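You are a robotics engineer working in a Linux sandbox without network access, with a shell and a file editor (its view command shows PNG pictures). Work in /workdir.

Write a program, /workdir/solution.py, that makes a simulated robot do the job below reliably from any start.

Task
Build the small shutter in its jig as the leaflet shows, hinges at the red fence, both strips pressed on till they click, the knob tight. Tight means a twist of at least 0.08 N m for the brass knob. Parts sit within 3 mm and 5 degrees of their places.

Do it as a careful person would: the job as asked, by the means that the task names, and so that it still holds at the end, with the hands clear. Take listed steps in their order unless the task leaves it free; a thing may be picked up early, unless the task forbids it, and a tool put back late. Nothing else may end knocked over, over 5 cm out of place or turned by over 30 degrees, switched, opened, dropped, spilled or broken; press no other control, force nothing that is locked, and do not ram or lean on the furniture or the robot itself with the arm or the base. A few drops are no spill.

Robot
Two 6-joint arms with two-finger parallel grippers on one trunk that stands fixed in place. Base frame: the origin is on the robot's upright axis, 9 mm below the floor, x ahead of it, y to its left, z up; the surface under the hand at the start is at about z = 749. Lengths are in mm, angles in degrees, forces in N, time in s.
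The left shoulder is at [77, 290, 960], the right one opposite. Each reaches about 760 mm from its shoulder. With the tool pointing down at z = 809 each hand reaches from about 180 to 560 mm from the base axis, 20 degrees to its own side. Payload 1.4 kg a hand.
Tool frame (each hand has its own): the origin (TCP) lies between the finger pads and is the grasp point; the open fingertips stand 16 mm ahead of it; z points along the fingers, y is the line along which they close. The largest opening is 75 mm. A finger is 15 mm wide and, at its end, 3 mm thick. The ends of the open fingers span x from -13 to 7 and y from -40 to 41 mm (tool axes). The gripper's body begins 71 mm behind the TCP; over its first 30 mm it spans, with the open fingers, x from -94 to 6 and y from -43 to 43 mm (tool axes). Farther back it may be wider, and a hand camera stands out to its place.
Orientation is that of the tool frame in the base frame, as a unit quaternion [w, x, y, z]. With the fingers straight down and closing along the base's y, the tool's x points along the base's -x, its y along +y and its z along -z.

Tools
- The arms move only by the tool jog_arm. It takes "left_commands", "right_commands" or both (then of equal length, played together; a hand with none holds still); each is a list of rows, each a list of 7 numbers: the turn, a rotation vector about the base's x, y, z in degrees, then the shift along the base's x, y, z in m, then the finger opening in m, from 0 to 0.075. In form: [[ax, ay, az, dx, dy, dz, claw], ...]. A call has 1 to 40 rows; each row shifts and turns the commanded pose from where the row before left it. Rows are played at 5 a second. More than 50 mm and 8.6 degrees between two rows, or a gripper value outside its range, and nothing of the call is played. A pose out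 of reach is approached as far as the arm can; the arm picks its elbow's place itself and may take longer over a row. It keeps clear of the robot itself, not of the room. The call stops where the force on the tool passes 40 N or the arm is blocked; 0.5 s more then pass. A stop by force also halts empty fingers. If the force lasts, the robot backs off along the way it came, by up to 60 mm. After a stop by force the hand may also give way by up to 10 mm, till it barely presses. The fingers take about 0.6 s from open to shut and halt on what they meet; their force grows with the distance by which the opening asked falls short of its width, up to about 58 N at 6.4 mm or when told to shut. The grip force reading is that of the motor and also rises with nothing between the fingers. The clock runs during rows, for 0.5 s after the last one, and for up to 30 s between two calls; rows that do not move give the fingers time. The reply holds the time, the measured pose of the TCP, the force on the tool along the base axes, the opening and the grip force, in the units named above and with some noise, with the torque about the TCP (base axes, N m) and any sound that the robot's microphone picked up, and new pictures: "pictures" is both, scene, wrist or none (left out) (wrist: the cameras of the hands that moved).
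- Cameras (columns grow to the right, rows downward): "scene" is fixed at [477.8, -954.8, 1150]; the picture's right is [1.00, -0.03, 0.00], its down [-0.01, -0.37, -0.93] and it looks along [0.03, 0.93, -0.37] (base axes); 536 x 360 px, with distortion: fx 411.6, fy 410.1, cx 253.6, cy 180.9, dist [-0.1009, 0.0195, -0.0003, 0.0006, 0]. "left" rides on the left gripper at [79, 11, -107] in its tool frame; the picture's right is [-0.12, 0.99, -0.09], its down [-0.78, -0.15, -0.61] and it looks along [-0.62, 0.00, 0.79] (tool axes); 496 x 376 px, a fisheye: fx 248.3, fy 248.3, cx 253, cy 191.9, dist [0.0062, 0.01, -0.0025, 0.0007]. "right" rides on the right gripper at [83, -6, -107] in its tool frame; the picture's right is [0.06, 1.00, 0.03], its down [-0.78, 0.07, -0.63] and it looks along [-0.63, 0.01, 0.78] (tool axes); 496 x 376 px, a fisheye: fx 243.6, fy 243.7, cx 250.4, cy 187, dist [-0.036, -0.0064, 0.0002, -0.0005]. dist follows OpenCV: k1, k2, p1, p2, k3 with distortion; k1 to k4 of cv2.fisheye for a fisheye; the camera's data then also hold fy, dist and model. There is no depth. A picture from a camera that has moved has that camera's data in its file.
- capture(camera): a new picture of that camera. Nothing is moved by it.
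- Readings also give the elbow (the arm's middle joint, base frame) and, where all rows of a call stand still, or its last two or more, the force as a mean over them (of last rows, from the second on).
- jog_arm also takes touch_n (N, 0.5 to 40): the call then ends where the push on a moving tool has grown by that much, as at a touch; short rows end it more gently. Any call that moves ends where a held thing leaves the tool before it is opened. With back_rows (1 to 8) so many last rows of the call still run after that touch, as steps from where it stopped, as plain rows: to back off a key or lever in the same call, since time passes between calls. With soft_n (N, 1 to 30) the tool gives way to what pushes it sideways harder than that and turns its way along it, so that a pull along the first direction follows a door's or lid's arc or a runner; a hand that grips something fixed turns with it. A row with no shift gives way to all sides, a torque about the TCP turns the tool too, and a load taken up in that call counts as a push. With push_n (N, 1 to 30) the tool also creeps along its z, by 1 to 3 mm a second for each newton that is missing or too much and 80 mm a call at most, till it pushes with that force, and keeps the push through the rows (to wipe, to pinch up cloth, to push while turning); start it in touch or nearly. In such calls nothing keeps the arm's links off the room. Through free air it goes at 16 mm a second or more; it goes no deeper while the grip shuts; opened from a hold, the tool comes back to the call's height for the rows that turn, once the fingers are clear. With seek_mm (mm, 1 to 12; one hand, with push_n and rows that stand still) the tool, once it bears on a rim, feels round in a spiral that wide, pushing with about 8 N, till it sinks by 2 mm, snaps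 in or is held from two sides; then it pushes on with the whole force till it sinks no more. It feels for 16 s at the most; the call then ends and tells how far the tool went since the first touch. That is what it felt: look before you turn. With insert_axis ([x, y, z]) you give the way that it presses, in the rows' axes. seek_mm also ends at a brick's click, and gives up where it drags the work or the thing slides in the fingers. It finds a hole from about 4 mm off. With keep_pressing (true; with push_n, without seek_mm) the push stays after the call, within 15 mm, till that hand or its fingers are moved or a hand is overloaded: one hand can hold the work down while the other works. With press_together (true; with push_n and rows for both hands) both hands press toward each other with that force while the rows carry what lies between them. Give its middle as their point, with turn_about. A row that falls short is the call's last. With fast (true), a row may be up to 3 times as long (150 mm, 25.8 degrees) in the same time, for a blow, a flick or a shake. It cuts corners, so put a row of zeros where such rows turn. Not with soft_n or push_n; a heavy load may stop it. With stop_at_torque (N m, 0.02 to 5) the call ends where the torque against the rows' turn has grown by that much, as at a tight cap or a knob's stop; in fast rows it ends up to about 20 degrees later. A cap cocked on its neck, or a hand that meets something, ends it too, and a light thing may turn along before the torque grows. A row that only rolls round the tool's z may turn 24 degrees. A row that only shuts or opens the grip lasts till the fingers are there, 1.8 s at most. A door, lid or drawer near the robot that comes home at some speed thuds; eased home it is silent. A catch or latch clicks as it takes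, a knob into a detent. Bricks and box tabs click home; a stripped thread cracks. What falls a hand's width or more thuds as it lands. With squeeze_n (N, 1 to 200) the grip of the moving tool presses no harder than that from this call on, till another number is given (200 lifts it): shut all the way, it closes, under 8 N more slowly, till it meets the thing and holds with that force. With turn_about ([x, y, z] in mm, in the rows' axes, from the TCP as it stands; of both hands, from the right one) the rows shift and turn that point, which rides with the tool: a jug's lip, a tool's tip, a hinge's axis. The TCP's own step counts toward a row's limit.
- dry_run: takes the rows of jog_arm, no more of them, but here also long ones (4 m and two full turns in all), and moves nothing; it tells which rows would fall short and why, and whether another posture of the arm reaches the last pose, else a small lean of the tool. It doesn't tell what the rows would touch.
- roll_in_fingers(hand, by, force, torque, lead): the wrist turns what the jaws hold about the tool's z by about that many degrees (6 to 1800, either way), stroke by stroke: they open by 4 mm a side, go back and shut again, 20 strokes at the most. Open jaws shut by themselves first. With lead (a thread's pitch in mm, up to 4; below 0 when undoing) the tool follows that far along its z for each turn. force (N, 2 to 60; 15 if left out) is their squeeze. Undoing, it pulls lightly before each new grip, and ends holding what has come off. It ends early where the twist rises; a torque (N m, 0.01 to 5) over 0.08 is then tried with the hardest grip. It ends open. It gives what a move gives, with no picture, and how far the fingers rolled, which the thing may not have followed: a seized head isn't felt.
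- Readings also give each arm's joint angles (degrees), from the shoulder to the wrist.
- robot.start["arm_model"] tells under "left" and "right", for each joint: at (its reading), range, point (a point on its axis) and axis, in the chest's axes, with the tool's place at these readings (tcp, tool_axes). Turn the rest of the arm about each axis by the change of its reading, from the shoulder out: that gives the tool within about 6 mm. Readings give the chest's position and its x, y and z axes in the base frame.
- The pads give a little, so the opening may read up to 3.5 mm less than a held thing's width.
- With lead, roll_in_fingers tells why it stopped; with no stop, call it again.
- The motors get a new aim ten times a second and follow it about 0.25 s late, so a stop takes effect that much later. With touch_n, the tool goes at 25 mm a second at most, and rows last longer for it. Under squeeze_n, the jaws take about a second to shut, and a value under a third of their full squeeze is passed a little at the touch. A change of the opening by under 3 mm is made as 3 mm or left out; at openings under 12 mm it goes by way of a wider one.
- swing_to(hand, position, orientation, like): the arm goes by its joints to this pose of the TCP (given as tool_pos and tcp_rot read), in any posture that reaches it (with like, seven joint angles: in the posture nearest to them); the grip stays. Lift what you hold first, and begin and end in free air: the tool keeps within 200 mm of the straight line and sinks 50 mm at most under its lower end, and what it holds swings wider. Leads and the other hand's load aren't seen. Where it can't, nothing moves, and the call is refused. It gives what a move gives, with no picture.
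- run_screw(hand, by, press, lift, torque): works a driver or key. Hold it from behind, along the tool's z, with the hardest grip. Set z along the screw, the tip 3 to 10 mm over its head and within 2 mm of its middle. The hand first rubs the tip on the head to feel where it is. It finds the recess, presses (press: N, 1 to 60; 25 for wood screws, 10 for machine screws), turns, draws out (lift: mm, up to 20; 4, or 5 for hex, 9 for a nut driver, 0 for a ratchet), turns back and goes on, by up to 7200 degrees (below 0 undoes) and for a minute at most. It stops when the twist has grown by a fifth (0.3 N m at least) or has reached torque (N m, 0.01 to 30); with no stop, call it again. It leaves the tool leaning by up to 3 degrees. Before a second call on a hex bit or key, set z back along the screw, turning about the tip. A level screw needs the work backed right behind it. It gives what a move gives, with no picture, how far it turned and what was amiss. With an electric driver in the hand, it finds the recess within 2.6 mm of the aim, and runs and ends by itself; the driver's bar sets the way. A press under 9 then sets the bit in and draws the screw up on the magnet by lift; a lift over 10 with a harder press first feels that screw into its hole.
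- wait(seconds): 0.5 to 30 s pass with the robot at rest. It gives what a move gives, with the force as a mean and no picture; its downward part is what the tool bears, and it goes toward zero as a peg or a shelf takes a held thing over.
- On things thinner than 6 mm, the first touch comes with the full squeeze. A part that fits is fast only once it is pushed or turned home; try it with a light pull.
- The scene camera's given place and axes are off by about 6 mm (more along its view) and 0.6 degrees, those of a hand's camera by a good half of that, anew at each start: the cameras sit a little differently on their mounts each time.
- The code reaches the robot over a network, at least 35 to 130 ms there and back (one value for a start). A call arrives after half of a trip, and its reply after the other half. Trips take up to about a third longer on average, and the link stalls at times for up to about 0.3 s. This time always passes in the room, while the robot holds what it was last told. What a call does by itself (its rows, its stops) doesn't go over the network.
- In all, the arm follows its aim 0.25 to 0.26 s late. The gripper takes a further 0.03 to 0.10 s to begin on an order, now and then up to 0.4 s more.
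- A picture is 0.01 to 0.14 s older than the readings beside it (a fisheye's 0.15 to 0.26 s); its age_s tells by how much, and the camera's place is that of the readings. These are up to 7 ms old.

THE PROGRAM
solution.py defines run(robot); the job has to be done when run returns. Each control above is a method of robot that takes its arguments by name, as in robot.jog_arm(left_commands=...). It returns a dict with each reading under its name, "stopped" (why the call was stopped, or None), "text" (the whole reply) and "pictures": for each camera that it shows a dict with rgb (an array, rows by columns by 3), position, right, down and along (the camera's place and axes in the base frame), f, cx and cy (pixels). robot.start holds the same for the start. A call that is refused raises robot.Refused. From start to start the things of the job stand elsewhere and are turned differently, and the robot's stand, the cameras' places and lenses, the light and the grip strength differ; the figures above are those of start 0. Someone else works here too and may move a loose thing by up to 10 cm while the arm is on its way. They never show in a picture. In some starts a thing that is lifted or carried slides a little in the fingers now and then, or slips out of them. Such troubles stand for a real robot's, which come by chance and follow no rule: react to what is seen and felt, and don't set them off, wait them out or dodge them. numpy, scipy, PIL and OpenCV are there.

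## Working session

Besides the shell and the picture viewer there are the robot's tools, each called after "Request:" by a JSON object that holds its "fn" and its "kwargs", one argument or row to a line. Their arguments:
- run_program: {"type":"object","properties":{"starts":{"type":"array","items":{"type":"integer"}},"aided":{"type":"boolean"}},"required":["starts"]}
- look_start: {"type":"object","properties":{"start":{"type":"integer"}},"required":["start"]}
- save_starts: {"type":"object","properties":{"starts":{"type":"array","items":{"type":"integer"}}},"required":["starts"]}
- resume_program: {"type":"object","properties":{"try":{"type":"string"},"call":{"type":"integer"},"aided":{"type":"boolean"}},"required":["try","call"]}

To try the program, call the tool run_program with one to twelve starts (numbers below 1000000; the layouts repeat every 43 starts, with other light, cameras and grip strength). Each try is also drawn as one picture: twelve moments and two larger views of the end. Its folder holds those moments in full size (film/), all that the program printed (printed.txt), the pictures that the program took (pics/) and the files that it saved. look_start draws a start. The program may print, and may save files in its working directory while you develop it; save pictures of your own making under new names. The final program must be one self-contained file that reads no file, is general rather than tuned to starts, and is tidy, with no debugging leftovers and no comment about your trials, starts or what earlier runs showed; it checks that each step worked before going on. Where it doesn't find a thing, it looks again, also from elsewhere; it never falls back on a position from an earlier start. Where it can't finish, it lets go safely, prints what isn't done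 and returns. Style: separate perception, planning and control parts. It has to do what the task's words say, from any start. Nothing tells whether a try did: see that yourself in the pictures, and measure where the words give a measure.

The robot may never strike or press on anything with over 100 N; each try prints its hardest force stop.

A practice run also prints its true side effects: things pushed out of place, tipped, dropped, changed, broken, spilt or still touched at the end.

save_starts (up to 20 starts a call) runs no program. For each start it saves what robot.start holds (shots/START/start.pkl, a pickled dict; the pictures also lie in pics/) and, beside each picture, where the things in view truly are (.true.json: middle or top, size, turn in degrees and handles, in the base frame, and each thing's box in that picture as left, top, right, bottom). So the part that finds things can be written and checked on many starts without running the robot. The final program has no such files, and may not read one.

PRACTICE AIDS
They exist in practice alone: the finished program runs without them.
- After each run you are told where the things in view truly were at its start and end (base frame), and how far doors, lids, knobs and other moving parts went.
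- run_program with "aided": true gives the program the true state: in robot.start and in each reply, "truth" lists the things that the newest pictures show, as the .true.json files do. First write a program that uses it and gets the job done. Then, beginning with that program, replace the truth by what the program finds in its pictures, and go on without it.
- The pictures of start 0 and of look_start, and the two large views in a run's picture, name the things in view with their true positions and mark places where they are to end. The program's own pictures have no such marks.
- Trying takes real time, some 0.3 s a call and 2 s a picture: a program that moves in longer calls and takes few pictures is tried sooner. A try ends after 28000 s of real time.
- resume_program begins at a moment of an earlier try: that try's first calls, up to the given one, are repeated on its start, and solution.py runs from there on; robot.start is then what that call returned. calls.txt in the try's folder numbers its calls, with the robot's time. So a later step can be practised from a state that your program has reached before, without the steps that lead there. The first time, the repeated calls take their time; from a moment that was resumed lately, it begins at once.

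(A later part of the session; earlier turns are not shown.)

```bash
cd /workdir && cat src/c_finder.py src/d_planning.py
```

```text
class Plan:
    """The coolness of a level square around a point, merged from several views, as seen from above."""
    CELL = 2.5

    def __init__(self, scene, views, middle, reach, height, tone=lambda view: view.tones[..., 1]):
        self.middle, self.reach = np.array(middle[:2]), reach
        x, y = np.meshgrid(*[np.arange(-reach, reach + 1, self.CELL) + m for m in self.middle])
        self.points = np.dstack([x, y, np.full_like(x, scene.table.pose[2, 3] + height)]).astype(np.float32)
        total, weights = np.zeros(x.shape), np.full(x.shape, 1e-9)
        for view in views:
            camera = scene.enter(view)
            local = apply(inv(camera).astype(np.float32), self.points)
            pixels = scene.lenses[view.hand].project(local)
            steep = (camera[2, 3] - self.points[..., 2]) / norm(local)
            weight = resample(view.clear, pixels, cv2.INTER_NEAREST) * (steep > 0.3) * steep ** 8
            total += weight * (resample(tone(view), pixels) - np.median(resample(tone(view), scene.grey[view.hand][None])))
            weights += weight
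        self.seen = weights > 1e-6
        self.coolness = (total / weights).astype(np.float32)

    def along(self, pose, xs, y):
        cells = (apply(pose, np.c_[xs, 0 * xs + y, 0 * xs])[:, :2] - self.middle + self.reach) / self.CELL
        return resample(self.coolness, cells[None])[0]

    def spots(self, boxes, count, apart, sense=1, where=True):
        """Level poses at which a pattern of boxes (x, y, length, width, weight) fits best, with their scores."""
        size = len(self.coolness)
        values = np.where(self.seen, self.coolness, np.median(self.coolness[self.seen]) if self.seen.any() else 0)
        values = np.float32(sense * values)
        best, heading = np.full((size, size), -np.inf, np.float32), np.zeros((size, size))
        for angle in np.arange(0, 180, 2.5):
            matrix = cv2.getRotationMatrix2D([self.reach / self.CELL] * 2, angle, 1)
            turned = cv2.warpAffine(values, matrix, (size, size), borderMode=cv2.BORDER_REPLICATE)

            def mean(x, y, length, width):
                box = cv2.blur(turned, [2 * int(side / self.CELL / 2) + 1 for side in (length, width)])
                return np.roll(box, (-round(y / self.CELL), -round(x / self.CELL)), (0, 1))

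            score = cv2.warpAffine(boxes(mean), matrix, (size, size), flags=cv2.WARP_INVERSE_MAP | cv2.INTER_LINEAR)
            heading[score > best] = angle
            best = np.maximum(best, score)
        best[~(self.seen & where)] = -np.inf
        found = []
        while len(found) < count and best.max() > 0.04:
            cell = np.unravel_index(best.argmax(), best.shape)
            pose = shift(*self.points[cell][:2]) @ turn('z', heading[cell])
            found.append((best[cell], pose))
            best[(np.abs(apply(inv(pose), self.points)[..., :2]) < apart).all(-1)] = -np.inf
        return found


def bar_pattern(length, width):
    """A bar that is cooler than both its sides in each of its thirds, and cooler than what lies beyond its ends."""
    def score(mean):
        thirds = [mean(x, 0, length / 3, width - 4) for x in (-length / 3, 0, length / 3)]
        sides = [mean(0, y * (width / 2 + 9), length, 10) for y in (-1, 1)]
        ends = sum(mean(x * (length / 2 - 12), 0, 20, width - 4) - mean(x * (length / 2 + 12), 0, 20, width - 4)
                   for x in (-1, 1))
        return 0.7 * (np.minimum.reduce(thirds) - 0.7 * np.maximum(*sides) - 0.3 * np.minimum(*sides)) + 0.15 * ends
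    return score


def comb_pattern(scale):
    """Eight slats side by side in their rack."""
    def score(mean):
        pitch, length = RACK_PITCH * scale, 140 * scale
        return (sum(mean(0, (k - 3.5) * pitch, length, 7) for k in range(8)) / 8
                - sum(mean(0, (k - 4) * pitch, length, 7) for k in range(9)) / 9)
    return score


ROUGHLY_LEVEL = np.array([6, 4, 0.1, 0.1, 0.05, 1.5])


class Finder:
    """Finds things whose place isn't known: guesses from plans of the bench, each tested on the pictures."""

    def __init__(self, scene):
        self.scene = scene

    def best_views(self, views, thing, count):
        """The views that together show most of a thing."""
        points, worth = apply(thing.body()[1], thing.shape.samples[::4, :3]), []
        for view in views:
            camera = self.scene.enter(view)
            local = apply(inv(camera), points)
            clear = resample(view.clear, self.scene.lenses[view.hand].project(local[:, None]), cv2.INTER_NEAREST)[:, 0]
            worth.append(clear * (camera[2, 3] - points[:, 2]) ** 2 / norm(local) ** 3)
        worth, chosen = np.array(worth), []
        for _ in range(min(count, len(views))):
            chosen.append(worth.sum(1).argmax())
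            worth *= np.where(worth[chosen[-1]] > 0, 0.5, 1)
            worth[chosen] = -1
        return [views[k] for k in chosen]

    def settle_on(self, views, guesses, least=0.6):
        """Tries guesses (thing, parent, local pose, spread) on the views and keeps the best if it is good enough."""
        scene, before, results = self.scene, self.scene.save(), []
        for thing, parent, local, spread in guesses:
            scene.put(thing, parent, local, spread)
            if not results:
                views = self.best_views(views, thing, 3)
            match = sum((scene.track(view, [thing])[thing] for view in views), Match())
            trace('guess', thing.kind, thing.pose[:3, 3], match.counts, match.share, match.score)
            results.append((match, thing, scene.save()))
            scene.restore(before)
        match, thing, after = max(results, key=lambda result: result[0].score)
        if match.share < least or match.seen < 12:
            return None
        scene.restore(after)
        return thing

    def lying(self, thing, spot, height=0.0):
        return spot @ shift(z=thing.half[2] + height * self.scene.scale)

    def jig(self, views):
        """The jig is found by its red fence."""
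        scene, fences = self.scene, []
        for view in views:
            plan = Plan(scene, [view], (500, 0), 450, JIG_RIM)
            fences += [(score, spot, view) for score, spot in plan.spots(bar_pattern(334, 12), 1, 0, sense=-1)]
        for _, spot, view in sorted(fences, key=lambda fence: -fence[0])[:3]:
            guesses = [(scene.jig, scene.table, spot @ turn('z', angle) @ shift(y=-104), [8, 4, 0, 0.02, 0.02, 1.5])
                       for angle in (0, 180)]
            if self.settle_on([view], guesses, least=0.55):
                return

    def unexplained(self, points):
        """Which points are on the bench, in front of the leaflet and not on a loose thing that is known."""
        on_jig = apply(inv(self.scene.jig.pose), points)
        free = (np.abs(on_jig[..., 0]) < 680) & (on_jig[..., 1] > -260) & (on_jig[..., 1] < 560)
        for thing in self.scene.known():
            local = apply(inv(thing.pose), points)
            if thing.kind == 'leaflet':
                free &= (local[..., 1] < 0) | (np.abs(local[..., 0]) > thing.half[0] + 0.1 * local[..., 1])
            elif thing.kind not in FITTINGS:
                local = apply(inv(thing.pose), points * [1, 1, 0] + [0, 0, thing.pose[2, 3]])
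                free &= (np.abs(local) > thing.half + 5).any(-1)
        return free

    def leaflet(self, views):
        """The leaflet's foot is a long step from wood to paper behind the red fence."""
        scene, leaflet = self.scene, self.scene.all('leaflet')[0]
        plan = Plan(scene, views, apply(scene.jig.pose, [0, 280, 0]), 550, 0)
        on_jig = apply(inv(scene.jig.pose), plan.points)
        behind = (np.abs(on_jig[..., 0]) < 220) & (on_jig[..., 1] > 125) & (on_jig[..., 1] < 420)

        plan.coolness = plan.coolness.clip(np.percentile(plan.coolness[behind], 15), None)

        def foot(mean):
            steps = np.sort([mean(x, 6, 90, 8) - mean(x, -8, 90, 10) for x in (-135, -45, 45, 135)], 0)
            return np.maximum(steps[:3].mean(0), -steps[1:].mean(0))

        for score, spot in plan.spots(foot, 4, (100, 15), where=behind):
            facing = spot[:3, 1] @ scene.jig.pose[:3, 1]
            spot = spot @ turn('z', 180 * (facing < 0))
            xs = np.arange(-350, 351, 5.0)
            step = plan.along(spot, xs, 6) - plan.along(spot, xs, -7)
            usual = np.median(step[40:100])
            if abs(facing) > 0.8 and usual > 0.05:
                gain = np.cumsum(step.clip(0, 0.7 * usual) - 0.3 * usual)
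                width = xs - xs[:, None]
                merit = np.where((width > 370) & (width < 500), gain - gain[:, None], -np.inf)
                ends = xs[list(np.unravel_index(merit.argmax(), merit.shape))]
                leaflet.shape = leaflet_shape((np.ptp(ends) / 2 + 5) / scene.scale)
                scene.put(leaflet, scene.jig, inv(scene.jig.local) @ spot @ shift(ends.mean(), -2), np.zeros(6))
                return

    def knob(self, views):
        """The knob is a small spot that is yellower than the wood around it."""
        scene, knob = self.scene, self.scene.all('knob')[0]
        plan = Plan(scene, views, apply(scene.jig.pose, [0, 100, 0]), 450, 10, lambda view: view.blueness)
        free = self.unexplained(plan.points) & plan.seen
        blue = np.where(plan.seen, plan.coolness, 9).clip(None, np.percentile(plan.coolness[free], 50))
        disc = cv2.getStructuringElement(cv2.MORPH_ELLIPSE, (17, 17))
        yellow = free * cv2.GaussianBlur(cv2.morphologyEx(blue, cv2.MORPH_BLACKHAT, disc), (0, 0), 2.5)
        for _ in range(3):
            spot = plan.points[np.unravel_index(yellow.argmax(), yellow.shape)]
            trace('round', spot, yellow.max())
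            guess = knob, scene.table, self.lying(knob, shift(*spot[:2])), [6, 6, 0.1, 0.1, 0.1, 0]
            if yellow.max() < 0.04 or self.settle_on(views, [guess]):
                return
            yellow[norm(plan.points - spot) < 25] = 0

    def parts(self, views, things):
        """Finds stiles, strips and rails that lie as they were laid out."""
        scene = self.scene
        plan = Plan(scene, views, apply(scene.jig.pose, [0, 80, 0]), 750, 20)
        for kinds, length in ((('stile', 'strip'), 310), (('rail',), 194)):
            free = self.unexplained(plan.points)
            for _, spot in plan.spots(bar_pattern(length * scene.scale, 33), 7, (length / 2, 24), where=free):
                missing = {thing.kind: thing for thing in things if thing.kind.endswith(kinds) and not thing.found}
                guesses = [(thing, scene.table, self.lying(thing, spot @ turn('z', angle), REST_TOP * ('strip' in kind)),
                            ROUGHLY_LEVEL) for kind, thing in missing.items() for angle in (0, 180)[:1 + ('stile' in kind)]]
                if guesses:
                    self.settle_on(views, guesses)

    def rack(self, views):
        scene, rack = self.scene, self.scene.all('rack')[0]
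        plan = Plan(scene, views, apply(scene.jig.pose, [0, 80, 0]), 750, 22)
        for _, spot in plan.spots(comb_pattern(scene.scale), 3, (60, 15), where=self.unexplained(plan.points)):
            before = scene.save()
            scene.put(rack, scene.table, spot, [6, 5, 0, 0.02, 0.02, 1.5])
            for k, slat in enumerate(scene.all('slat')):
                local = self.lying(slat, shift(y=(k - 3.5) * RACK_PITCH * scene.scale), RACK_FLOOR)
                scene.put(slat, rack, local, [0, 0.5, 0.3, 3, 0.1, 0.5])
            chosen = self.best_views(views, rack, 3)
            for view in chosen:
                scene.track(view, scene.all('slat'), short=False)
            good = [self.settle_on(chosen, [(slat, rack, slat.local, [10, 0.5, 0.3, 3, 0.1, 0.3])], least=0.4)
                    for slat in scene.all('slat')]
            if sum(map(bool, good)) >= 6:
                return
            scene.restore(before)

    def rest(self):
        """The rest lies under the two strips."""
        scene, strips = self.scene, self.scene.all('strip')
        if all(strip.found for strip in strips):
            local = strips[0].local.copy()
            local[:3, 3] = (strips[0].local[:3, 3] + strips[1].local[:3, 3]) * [0.5, 0.5, 0]
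            scene.put(scene.all('rest')[0], scene.table, local, np.zeros(6))


# ======================================================================================================================
# Planning: free ways, places to look from, grasps, and how a part gets to its seat
# ======================================================================================================================

TRUNK = link_shape((-150, 135), (-410, 410), (300, 1040))
WALL = [link_shape((-1100, -655), (-600, 900), (0, 135)), link_shape((-1100, -740), (-600, 900), (0, 900))]
FINGERS_DOWN = turn('y', 180)


def posture(hand, inward, reach, height, tilt=0.0, lean=0.0, roll=0.0):
    """Joint angles that put the fingers, pointing about down, at polar coordinates around the arm's first axis."""
    swing = inward * (-1 if hand == 'left' else 1)
    return backward(hand, shift(*SHOULDER[hand][:2]) @ turn('z', swing) @ shift(reach, 0, height)
                    @ turn('y', 180 - tilt) @ turn('x', lean) @ turn('z', roll))


def between(hand, start, goal, stride, angle):
    """Postures on the straight way in joint space, without the start, at most this far apart."""
    places = forward(hand, np.linspace(start, goal, 9))[:, :3, 3]
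    count = max(8 * norm(np.diff(places, axis=0)).max() / stride, np.abs(goal - start).sum() / angle / 1.6, 1)
    return list(np.linspace(start, goal, int(np.ceil(count)) + 1)[1:])


class Body:
    """A shape at a pose, ready for distance tests."""

    def __init__(self, shape, pose, padding=0.0):
        self.shape, self.back, self.padding = shape, inv(pose), padding
        self.points = apply(pose, shape.points)
        self.low, self.high = self.points.min(0) - padding, self.points.max(0) + padding

    def room(self, other, enough):
        """The distance to another body, if that is less than enough."""
        if max((self.low - other.high).max(), (other.low - self.high).max()) > enough:
            return enough
        padding = self.padding + other.padding
        for one, two in ((self, other), (other, self)):
            points, reach = apply(two.back, one.points), max(enough + padding, 0)
            points = points[((points > two.shape.low - reach) & (points < two.shape.high + reach)).all(1)]
            if len(points):
                enough = min(enough, two.shape.distance(points).min() - padding)
        return enough


def padded_arm(frames, gap, extra=0.0):
    return [Body(*body, padding + extra) for body, padding in zip(arm_bodies(frames, gap), (0, 0, 4, 10, 10))]


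class Space:
    """What one arm, with the thing that it holds, has to keep clear of."""
    MARGIN = 16.0

    def __init__(self, scene, hand, without=(), alone=False):
        self.hand, self.tool, self.floor = hand, scene.tools[hand], scene.table.pose[2, 3]
        other = scene.tools[OTHER[hand]]
        things = [thing for thing in scene.known() if thing not in without]
        self.held = [thing for thing in things if thing.parent is self.tool]
        self.bodies = [Body(*thing.body(), 14 * (thing.kind == 'leaflet')) for thing in things if thing not in self.held]
        self.bodies.append(Body(TRUNK, shift(), -self.MARGIN))
        if scene.jig.found:
            self.bodies += [Body(shape, scene.jig.pose, -self.MARGIN) for shape in WALL]
        if not alone:
            self.bodies += padded_arm(other.frames, other.gap, 20)

    def room_for(self, bodies, enough, floor=True):
        if floor:
            enough = min(enough, *[body.low[2] - self.floor for body in bodies])
        for body, obstacle in itertools.product(bodies, self.bodies):
            enough = body.room(obstacle, enough)
        return enough

    def room(self, joints, gap=None, enough=MARGIN, floor=True):
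        frames = self.tool.frames_at(joints)
        held = [Body(*thing.body(frames[6] @ thing.local)) for thing in self.held]
        return self.room_for(padded_arm(frames, self.tool.gap if gap is None else gap) + held, enough, floor)

    def route(self, goal, gap=None):
        """Postures that lead freely from where the arm is to the goal, or None."""
        start = self.tool.joints
        ends = [(forward(self.hand, end)[:3, 3], self.room(end, gap) - 3) for end in (start, goal)]

        def free(one, two):
            for joints in between(self.hand, one, two, 22, 7):
                place = forward(self.hand, joints)[:3, 3]
                needed = min(self.MARGIN, *[room + 0.2 * norm(place - end) for end, room in ends])
                if self.room(joints, gap, needed) < needed:
                    return False
            return True

        def withdrawn(joints, up, out=0):
            change = [out if self.hand == 'left' else -out, -up, 0, up, 0, 0]
            return np.clip(joints + change, JOINT_LOW + 3, JOINT_HIGH - 3)

        def tucked(joints):
            return np.r_[joints[0], 15, 82, 72, 0, joints[5]]

        middle = (start + goal) / 2
        for detour in ([], [withdrawn(middle, 6)], [withdrawn(middle, 14)], [withdrawn(start, 7), withdrawn(goal, 7)],
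                       [withdrawn(start, 3, 15), withdrawn(goal, 3, 15)], [tucked(middle)], [tucked(start), tucked(goal)]):
            stops = [start, *detour, goal]
            if all(map(free, stops, stops[1:])):
                return stops[1:]
        random, trees = np.random.default_rng(0), ([[start]], [[goal]])
        for k in range(300):
            tree, other = trees[k % 2], trees[1 - k % 2]
            branch = tree[random.integers(len(tree))]
            stop = withdrawn(random.normal(0.8 * branch[-1] + 0.2 * tucked(branch[-1]), [14, 8, 8, 12, 12, 20]), 0)
            if free(branch[-1], stop):
                tree.append(branch + [stop])
                nearest = min(other, key=lambda twig: norm(twig[-1] - stop))
                if free(stop, nearest[-1]):
                    return (tree[-1] + nearest[::-1])[::-1 if k % 2 else 1][1:]
        return None


class Lookout:
    """Chooses postures from which a hand's camera sees given points well."""

    def __init__(self, scene, hand):
        self.scene, self.hand = scene, hand
        drawn = np.random.default_rng(0).uniform([-60, 200, 800, -25, -25, -105], [85, 560, 1040, 35, 25, 105], (9000, 6))
        postures = posture(hand, *drawn.T)
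        self.postures = postures[joint_room(postures) > 5]
        mount = scene.cameras[hand].local
        self.cameras = forward(hand, self.postures) @ mount
        field = scene.lenses[hand].clear_field(hand_bodies(inv(mount), OPEN))
        self.field = ((cv2.distanceTransform(field, cv2.DIST_L2, 3) - 6) / 30).clip(0, 1)

    def worth(self, cameras, points):
        """How well each of the cameras sees each of the points: about 1 from 300 mm straight above."""
        rays = points - cameras[:, None, :3, 3]
        clear = resample(self.field, self.scene.lenses[self.hand].project(rays @ cameras[:, :3, :3]), cv2.INTER_NEAREST)
        return clear * unit(rays)[..., 2] ** 2 * 300 / norm(rays).clip(170)

    def route(self, points, weights=1.0, unlike=(), others=()):
        """The way to the best free posture, or None.

        Its camera is away from the places in unlike, and it leaves room for the other arm's postures in others.
        """
        worth = self.worth(self.cameras, points) ** 0.5 * weights
        worth *= 1 - np.abs(self.postures - self.scene.tools[self.hand].joints).sum(1, keepdims=True) / 2000
        for place in unlike:
            worth *= (norm(self.cameras[:, None, :3, 3] - place) / 90).clip(0.5, 1)
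        space, other = Space(self.scene, self.hand), self.scene.tools[OTHER[self.hand]]
        for joints in others:
            space.bodies += padded_arm(other.frames_at(joints), other.gap, 20)
        free = []
        for k in np.argsort(-worth.sum(1))[:min(1500, np.count_nonzero(worth.sum(1)))]:
            if len(free) < 25 and space.room(self.postures[k], OPEN, 35) >= 35:
                eye = self.cameras[k, :3, 3]
                for shape, pose in other.bodies():
                    hidden, along = shape.cast(apply(inv(pose), eye), (points - eye) @ pose[:3, :3])[:2]
                    worth[k, hidden[along < 1]] = 0
                free.append(k)
        routes = (space.route(self.postures[k], OPEN) for k in sorted(free, key=lambda k: -worth[k].sum())[:4])
        return next(filter(None, routes), None)
```

```bash
cd /workdir && cat src/e_transfer.py src/f_control.py
```

```text
class Seat:
    """A part's place in the jig. The part goes in against its own z and is guided over the given depth."""

    def __init__(self, name, kind, pose, depth):
        self.name, self.kind, self.nominal, self.depth, self.thing = name, kind, shift(z=JIG_FLOOR) @ pose, depth, None

    def locals(self, scale):
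        """All poses in the jig's frame in which the part sits right."""
        local = self.nominal.copy()
        local[:3, 3] *= scale
        if self.kind == 'knob':
            return local @ turn('z', np.arange(0, 360, 20))
        if 'stile' in self.kind:
            return local[None]
        return local @ np.array([np.eye(4), turn('z', 180), turn('x', 180), turn('y', 180)])


def leaflet_steps():
    """The seats in the leaflet's order: stiles, rails, right-hand slats, left-hand slats, strips, knob."""
    across, slat_height = turn('z', 90), 16.2
    slat_xs = SLOT_MOUTHS[::-1] - (STILE_TOP - slat_height) * np.tan(np.radians(SLOT_LEAN))
    return [
        Seat('hinged stile', 'hinged stile', shift(0, STILE_Y, STILE_TOP / 2), JIG_RIM - JIG_FLOOR),
        Seat('studded stile', 'studded stile', shift(0, -STILE_Y, STILE_TOP / 2), JIG_RIM - JIG_FLOOR),
        Seat('right cross rail', 'cross rail', shift(DOWEL_X, 0, LAP_TOP + 7.55) @ across, DOWEL_TOP - LAP_TOP),
        Seat('left cross rail', 'cross rail', shift(-DOWEL_X, 0, LAP_TOP + 7.55) @ across, DOWEL_TOP - LAP_TOP),
        *[Seat('slat %d from the right' % (k + 1), 'slat', shift(x, 0, slat_height) @ turn('y', SLOT_LEAN) @ across, 30)
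          for k, x in enumerate(slat_xs)],
        Seat('two-hole strip', 'two-hole strip', shift(0, STILE_Y, STILE_TOP + 3.5), DOWEL_TOP - STILE_TOP),
        Seat('three-hole strip', 'three-hole strip', shift(0, -STILE_Y, STILE_TOP + 3.5), STUD_TOP - STILE_TOP),
        Seat('knob', 'knob', shift(0, -STILE_Y, STILE_TOP + 20), STUD_TOP - STILE_TOP - 7),
    ]


class Grasps:
    """The ways to hold a thing: tool poses in its frame, the direction of each back from the thing, and their cost."""
    TILTS = (-30, -20, -10, 0, 10, 20, 30, 38)

    def __init__(self, thing):
        half = thing.half
        if thing.kind == 'knob':
            grid = [0], np.arange(0, 360, 20), self.TILTS, [0]
        else:
            grid = (0, 90, 180, 270), (0, 180), self.TILTS, np.array([0, .15, -.15, .3, -.3, .5, -.5, .7, -.7, .85, -.85])
        face, heading, self.tilt, self.along = (values.ravel() for values in np.meshgrid(*grid))
        on_side = face % 180 > 0
        self.width, height = 2 * np.where(on_side, half[2], half[1]), 2 * np.where(on_side, half[1], half[2])
        self.depth = np.interp(height, (5, 7, 15, 28, 30), (4.3, 6.5, 11.5, 15, 16.5))
        tip = height / 2 - self.depth + 5.7 * np.abs(np.sin(np.radians(self.tilt)))
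        self.pose = (turn('x', face) @ shift(self.along * half[0], 0, tip) @ turn('z', heading)
                     @ turn('y', 180 - self.tilt) @ shift(z=-FINGERTIP))
        self.way = turn('x', face)[:, :3, 2]
        self.cost = (self.tilt / 25) ** 2 + (self.along / (0.25 if 'stile' in thing.kind else 0.6)) ** 2


class Hold:
    """One hand's grasp of a thing at one pose, with the opening at which the fingers come and go."""

    def __init__(self, hand, pose, grasps, number, rise):
        self.hand, self.pose, self.rise, self.opening = hand, pose, rise, None
        self.grasp, self.way = grasps.pose[number], grasps.way[number]
        self.width, self.depth = grasps.width[number], grasps.depth[number]

    def tool(self, pose, back=0.0):
        """The tool's pose, this far back from the grasp, if the thing has the given pose."""
        return pose @ shift(*self.way * back) @ self.grasp


def posture_cost(tool, poses):
    room = joint_room(tool.roughly_for(poses))
    return np.where(room > 2.5, 6 / room.clip(2.5, 25), np.inf)


class Station:
    """What it costs one hand to hold a thing at some poses by each grasp. Room is tested only when asked for."""

    def __init__(self, scene, hand, thing, grasps, poses, rise, wanted=True):
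        self.hand, self.thing, self.grasps, self.poses, self.rise, self.holds = hand, thing, grasps, poses, rise, {}
        self.space = Space(scene, hand, [thing], alone=True)
        ways = np.einsum('pij,nj->pni', poses[:, :3, :3], grasps.way)
        which, number = np.nonzero((ways[..., 2] > 0.65) & wanted)
        low = poses[which] @ grasps.pose[number]
        self.cost = np.full(ways.shape[:2], np.inf)
        self.cost[which, number] = np.maximum(posture_cost(self.space.tool, low),
                                              posture_cost(self.space.tool, shift(*ways[which, number].T * rise) @ low))

    def tested(self, which, number):
        """The hold if its room was tested before; else it is tested now, which may raise its cost."""
        if (which, number) in self.holds:
            return self.holds[which, number]
        hold = self.holds[which, number] = Hold(self.hand, self.poses[which], self.grasps, number, self.rise)
        tool, costs = self.space.tool, {}
        joints = tool.joints_for(hold.tool(hold.pose))
        for play in (11, 7, 4):
            room = self.space.room(joints, hold.width + 2 * play, 5, floor=False)
            costs[play] = 2 / play + 2 / room if room > 1 else np.inf
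            if room >= 5:
                break
        play = min(costs, key=costs.get)
        hold.opening = hold.width + 2 * play
        palm = Body(PALM, hold.tool(hold.pose))
        clear = palm.room(Body(*self.thing.body(hold.pose)), 6) >= 6 and palm.low[2] > self.space.floor + 12
        self.cost[which, number] += costs[play] - 0.58 if clear else np.inf
        return None


def cheapest(costs):
    """The index of the least of the costs, or None if all are endless."""
    index = np.unravel_index(np.argmin(costs), np.shape(costs))
    return index if np.isfinite(np.asarray(costs)[index]) else None


class Transfer:
    """Plans the next move that takes a thing toward its seat.

    A move has a hold to take the thing with and one to put it with. If it doesn't end in the seat, it ends on a
    stopover, from where another grasp goes on. A move may pass the thing from hand to hand on its way.
    """
    RISE, DETOUR_COST = 32.0, 4.0

    def __init__(self, scene, thing, seat):
        self.scene, self.thing, self.grasps = scene, thing, Grasps(thing)
        self.takes = self.stations(thing.pose[None], self.RISE)
        upright = (self.grasps.tilt == 0) | (thing.kind != 'knob')
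        self.puts = self.stations(scene.jig.pose @ seat.locals(scene.scale), seat.depth + 14,
                                  [upright & (np.abs(self.grasps.along) <= 0.5)] * 2)
        for station in self.takes:
            station.cost += self.grasps.cost
        for station in self.puts:
            station.cost += self.grasps.cost + (self.grasps.along / 0.4) ** 2

    def stations(self, poses, rise, wanted=(True, True)):
        return [Station(self.scene, hand, self.thing, self.grasps, poses, rise, some) for hand, some in zip(HANDS, wanted)]

    def best(self):
        moves = [self.direct()]
        if not moves[0] or moves[0].cost > self.DETOUR_COST + 3:
            moves.append(self.hand_to_hand() if self.thing.kind == 'slat' else self.by_stopover())
        return min(filter(None, moves), key=lambda move: move.cost, default=None)

    def direct(self):
        while True:
            costs = np.array([take.cost + put.cost for take, put in zip(self.takes, self.puts)])
            if not cheapest(costs):
                return None
            side, which, number = cheapest(costs)
            take, put = self.takes[side].tested(0, number), self.puts[side].tested(which, number)
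            if take and put:
                return SimpleNamespace(cost=costs.min(), take=take, put=put, passing=None, seated=True)

    def stopovers(self):
        """Poses in which the thing would lie free on the bench among the kit, or across the empty jig."""
        scene, thing = self.scene, self.thing
        others = [other for other in scene.known() if other is not thing]
        back, cell = inv(scene.jig.pose), 4.0

        def cells(points):
            return np.int32(points[..., :2] / cell + 250).clip(0, 499)

        outlines = {other: cells(apply(back @ other.body()[1], other.shape.points)) for other in scene.known()}
        free = np.zeros((500, 500), np.uint8)
        cv2.fillConvexPoly(free, cv2.convexHull(np.vstack(list(outlines.values()))), 1)
        bare_jig = thing.half[0] > 130 and all(other.parent is not scene.jig or other.kind in FITTINGS for other in others)
        x, y, heading = (values.ravel() for values in np.meshgrid(
            np.arange(-500, 501, 20), np.arange(-160, 300, 20), [0] if thing.kind == 'knob' else np.arange(0, 360, 15)))
        face = 90 * round(np.degrees(np.arctan2(thing.pose[2, 1], thing.pose[2, 2])) / 90)
        flat = turn('x', 0 if thing.kind.endswith(('stile', 'knob')) else face)
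        spots = shift(x, y, np.abs(flat[2, :3]) @ thing.half) @ turn('z', heading)
        spine = (spots @ shift(np.linspace(-1, 1, 13) * (thing.half[0] - 10))[:, None])[..., :3, 3]
        for other in others:
            cv2.fillConvexPoly(free, cv2.convexHull(outlines[other]), 0)
        room = cv2.distanceTransform(free, cv2.DIST_L2, 5).T[tuple(cells(spine).T)].min(1) * cell
        poses = spots[room > 30] @ flat
        if bare_jig:
            across = (np.abs(x) <= 80) & (y == 0) & (np.abs(heading % 180 - 90) <= 30)
            on_rim = shift(z=JIG_RIM * scene.scale) @ spots[across] @ flat
            space = Space(scene, HANDS[0], [thing, scene.jig], alone=True)
            clear = [space.room_for([Body(*thing.body(scene.jig.pose @ pose))], 12) >= 12 for pose in on_rim]
            poses = np.vstack([poses, on_rim[clear]])
        return scene.jig.pose @ poses[np.random.default_rng(0).permutation(len(poses))[:1500]]

    def by_stopover(self):
        poses = self.stopovers()
        if not len(poses):
            return None
        downs = self.stations(poses, self.RISE, [np.isfinite(take.cost[0]) for take in self.takes])
        ups = self.stations(poses, self.RISE + 12, [np.isfinite(put.cost.min(0)) for put in self.puts])
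        while True:
            first = np.hstack([take.cost + down.cost for take, down in zip(self.takes, downs)])
            second = np.hstack([up.cost + put.cost.min(0) for up, put in zip(ups, self.puts)])
            to_go = norm(poses[:, :3, 3] - self.scene.jig.pose[:3, 3])
            costs = first.min(1) + np.minimum(second.min(1), 30 + to_go / 20)
            if not cheapest(costs):
                return None
            which = costs.argmin()
            side, number = divmod(first[which].argmin(), len(self.grasps.cost))
            holds = [self.takes[side].tested(0, number), downs[side].tested(which, number)]
            if cheapest(second[which]):
                side, number = divmod(second[which].argmin(), len(self.grasps.cost))
                holds += [ups[side].tested(which, number),
                          self.puts[side].tested(self.puts[side].cost[:, number].argmin(), number)]
            if all(holds):
                return SimpleNamespace(cost=costs.min() + self.DETOUR_COST, take=holds[0], put=holds[1], passing=None,
                                       seated=False)

    def meeting(self, giver, first, second):
        """Holds for both hands at a pose in the air where each can have its grasp, or None."""
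        scene, grasps, random = self.scene, self.grasps, np.random.default_rng(0)
        places = random.uniform((260, -130, 110), (470, 130, 260), (20000, 3)) + scene.table.pose[:3, 3]
        poses = shift(*places.T)
        poses[:, :3, :3] = Rotation.from_quat(random.normal(size=(len(poses), 4))).as_matrix()
        sides = (giver, first), (OTHER[giver], second)
        costs = sum(posture_cost(scene.tools[hand], poses @ shift(*grasps.way[number] * back) @ grasps.pose[number])
                    for hand, number in sides for back in (0, 45)) + places[:, 2] / 300
        spaces = {hand: Space(scene, hand, [self.thing], alone=True) for hand in HANDS}
        for which in np.argsort(costs)[:min(40, np.isfinite(costs).sum())]:
            holds, arms = [Hold(hand, poses[which], grasps, number, 45) for hand, number in sides], []
            for hold in holds:
                tool, hold.opening = scene.tools[hold.hand], hold.width + 22
                arms.append(padded_arm(tool.frames_at(tool.joints_for(hold.tool(hold.pose))), hold.opening))
            if (all(spaces[hold.hand].room_for(arm, 30) >= 30 for hold, arm in zip(holds, arms))
                    and all(one.room(two, 32) >= 32 for one, two in itertools.product(*arms))):
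                return holds
        return None

    def hand_to_hand(self):
        grasps = self.grasps
        apart = np.abs(grasps.along[:, None] - grasps.along) * self.thing.half[0]
        fitting = np.where((apart > 48) & (grasps.way @ grasps.way.T < 0.5), self.DETOUR_COST, np.inf)
        pairs = np.array([fitting, fitting])
        for _ in range(400):
            costs = pairs + [take.cost.T + put.cost.min(0) for take, put in zip(self.takes, self.puts[::-1])]
            if not cheapest(costs):
                break
            side, first, second = cheapest(costs)
            puts = self.puts[1 - side]
            take, put = self.takes[side].tested(0, first), puts.tested(puts.cost[:, second].argmin(), second)
            if take and put:
                passing = self.meeting(HANDS[side], first, second)
                if passing:
                    return SimpleNamespace(cost=costs.min(), take=take, put=put, passing=passing, seated=True)
                pairs[side, first, second] = np.inf
        return None


# ======================================================================================================================
# Control: moving soft arms with sticky joints
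# ======================================================================================================================

LAG = np.array([0.3, 0.85, 0.5, 0.25, 0.38, 0.36])
SHAKE = LAG * [1, 1, -1, 1, 1, 1]
STIFFNESS = np.radians([80, 80, 80, 11, 11, 11])
FADING = np.linspace(1.8, 0.6, 8) * (-1) ** np.arange(8)


class Trouble(Exception):
    """A step didn't work out; the job looks again and tries anew."""


class Arm:
    """Moves one arm. Its aim is the posture that it would come to rest in if its joints had no friction."""

    def __init__(self, robot, scene, hand):
        self.robot, self.scene, self.hand, self.tool = robot, scene, hand, scene.tools[hand]
        self.aim, self.opening, self.reply = self.tool.joints, OPEN, robot.start

    def take(self, reply):
        self.reply = reply
        for hand, tool in self.scene.tools.items():
            tool.follow(read_joints(hand, reply), reply[hand + '_finger_gap'])

    def rows(self, postures):
        """Rows for jog_arm that lead through the postures, each with the posture that it ends in."""
        rows, last = [], self.aim
        for joints in postures:
            before, after = forward(self.hand, last), forward(self.hand, joints)
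            step = np.r_[to_twist(after @ inv(before))[3:], (after - before)[:3, 3] / 1000]
            parts = int(max(norm(step[:3]) / 8.3, norm(step[3:]) / 0.048)) + 1
            row = [*map(float, step / parts), float(self.opening / 1000)]
            rows += [(row, reached) for reached in np.linspace(last, joints, parts + 1)[1:]]
            last = joints
        return rows

    def play(self, postures, opening=None, **options):
        """Commands the postures one after the other. Tells whether the arm went through them all."""
        self.opening = self.opening if opening is None else min(opening, OPEN)
        rows = self.rows(postures)
        for first in range(0, len(rows), 40):
            commands, reached = zip(*rows[first:first + 40])
            self.take(self.robot.jog_arm(**{self.hand + '_commands': list(commands)}, **options))
            self.aim = reached[-1]
            if self.reply['stopped'] or any('out of reach' in key for key in self.reply):
                trace('stopped', self.hand, self.reply['stopped'], {k: v for k, v in self.reply.items() if 'reach' in k})
                self.aim = self.tool.joints
                return False
        return True

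    def travel(self, route, opening=None):
        """Follows a route through free air and waits till the arm is at rest."""
        if route is None:
            raise Trouble('no free way for the %s arm' % self.hand)
        stops = [self.aim, *route]
        postures = [joints for pair in zip(stops, stops[1:]) for joints in between(self.hand, *pair, 32, 7)]
        if not self.play(postures + postures[-1:] * 2, opening):
            raise Trouble('the %s arm was stopped on its way' % self.hand)
        self.aim = np.clip(self.aim, self.tool.joints - 1.5 * LAG, self.tool.joints + 1.5 * LAG)

    def miss(self, goal):
        """How far the tool, or a part that it holds, is from where the given posture would put it."""
        error = to_twist(inv(forward(self.hand, goal)) @ forward(self.hand, self.tool.joints))
        return norm(error * [1, 1, 0.7, 0.5, 1.2, 2.0])

    def settle(self, pose, tolerance=1.0, opening=None):
        """Brings the tool to a pose in free air, shaking the joints loose with a fading to and fro."""
        goal = self.reaching(pose)
        for _ in range(4):
            shaken = [goal + SHAKE * share for share in FADING]
            if not self.play(between(self.hand, self.aim, goal, 15, 5) + shaken + [goal], opening):
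                raise Trouble('the %s arm met something' % self.hand)
            self.aim = goal + 0.6 * (self.tool.joints - goal)
            trace('settle', self.hand, self.miss(goal), self.tool.joints - goal)
            if self.miss(goal) < tolerance:
                return

    def reaching(self, pose):
        joints = self.tool.joints_for(pose)
        if joint_room(joints) < -1.5:
            raise Trouble('out of reach of the %s arm' % self.hand)
        return joints

    def glide(self, *poses, stride=3.0):
        """Moves the tool straight through the poses, its joints kept loose and commanded ahead of their lag."""
        postures, last = [], self.tool.joints
        for start, pose in zip((self.tool.pose, *poses), poses):
            way, goal = to_twist(inv(start) @ pose), self.reaching(pose)
            count = int(max(norm(way[:3]), 2 * norm(way[3:])) / stride) + 2
            ahead, last = LAG * np.clip((goal - last) / 0.25, -1, 1), goal
            postures += [self.reaching(start @ from_twist(way * share)) + 0.5 * ahead
                         for share in np.sin(np.linspace(0, np.pi / 2, count + 1)[1:]) ** 2]
        postures += [last + 0.3 * ahead] * 2
        return self.play([joints + 0.7 * SHAKE * (-1) ** k for k, joints in enumerate(postures)] + [last])

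    def push(self, force, point, rows=6):
        """Leans on a point that the hand or its load touches with a force in N, and lets up again."""
        rest = self.tool.joints
        rates = (adjoint(shift(*-point)) @ joint_twists(self.tool.frames))[:3]
        strain = np.degrees(rates.T @ force) / 1000 / STIFFNESS
        rising = np.linspace(0, 1, int(norm(force) / 4) + 2)[1:]
        self.play([rest + strain * share for share in rising] + [rest + strain + SHAKE * (-1) ** k for k in range(rows)]
                  + [rest + strain] * 2)
        trace('pushed', force, self.reply[self.hand + '_mean force'], self.tool.joints - rest)
        self.play(list(np.linspace(self.aim, self.tool.joints, len(rising) + 1)[1:]))

    def grip(self, opening):
        self.play([self.aim] * 2, opening)
        return self.tool.gap

    def look(self):
        tools = self.scene.tools.items()
        return View(self.hand, self.robot.capture(camera=self.hand)['pictures'][self.hand],
                    {hand: tool.joints for hand, tool in tools}, {hand: tool.gap for hand, tool in tools})
```

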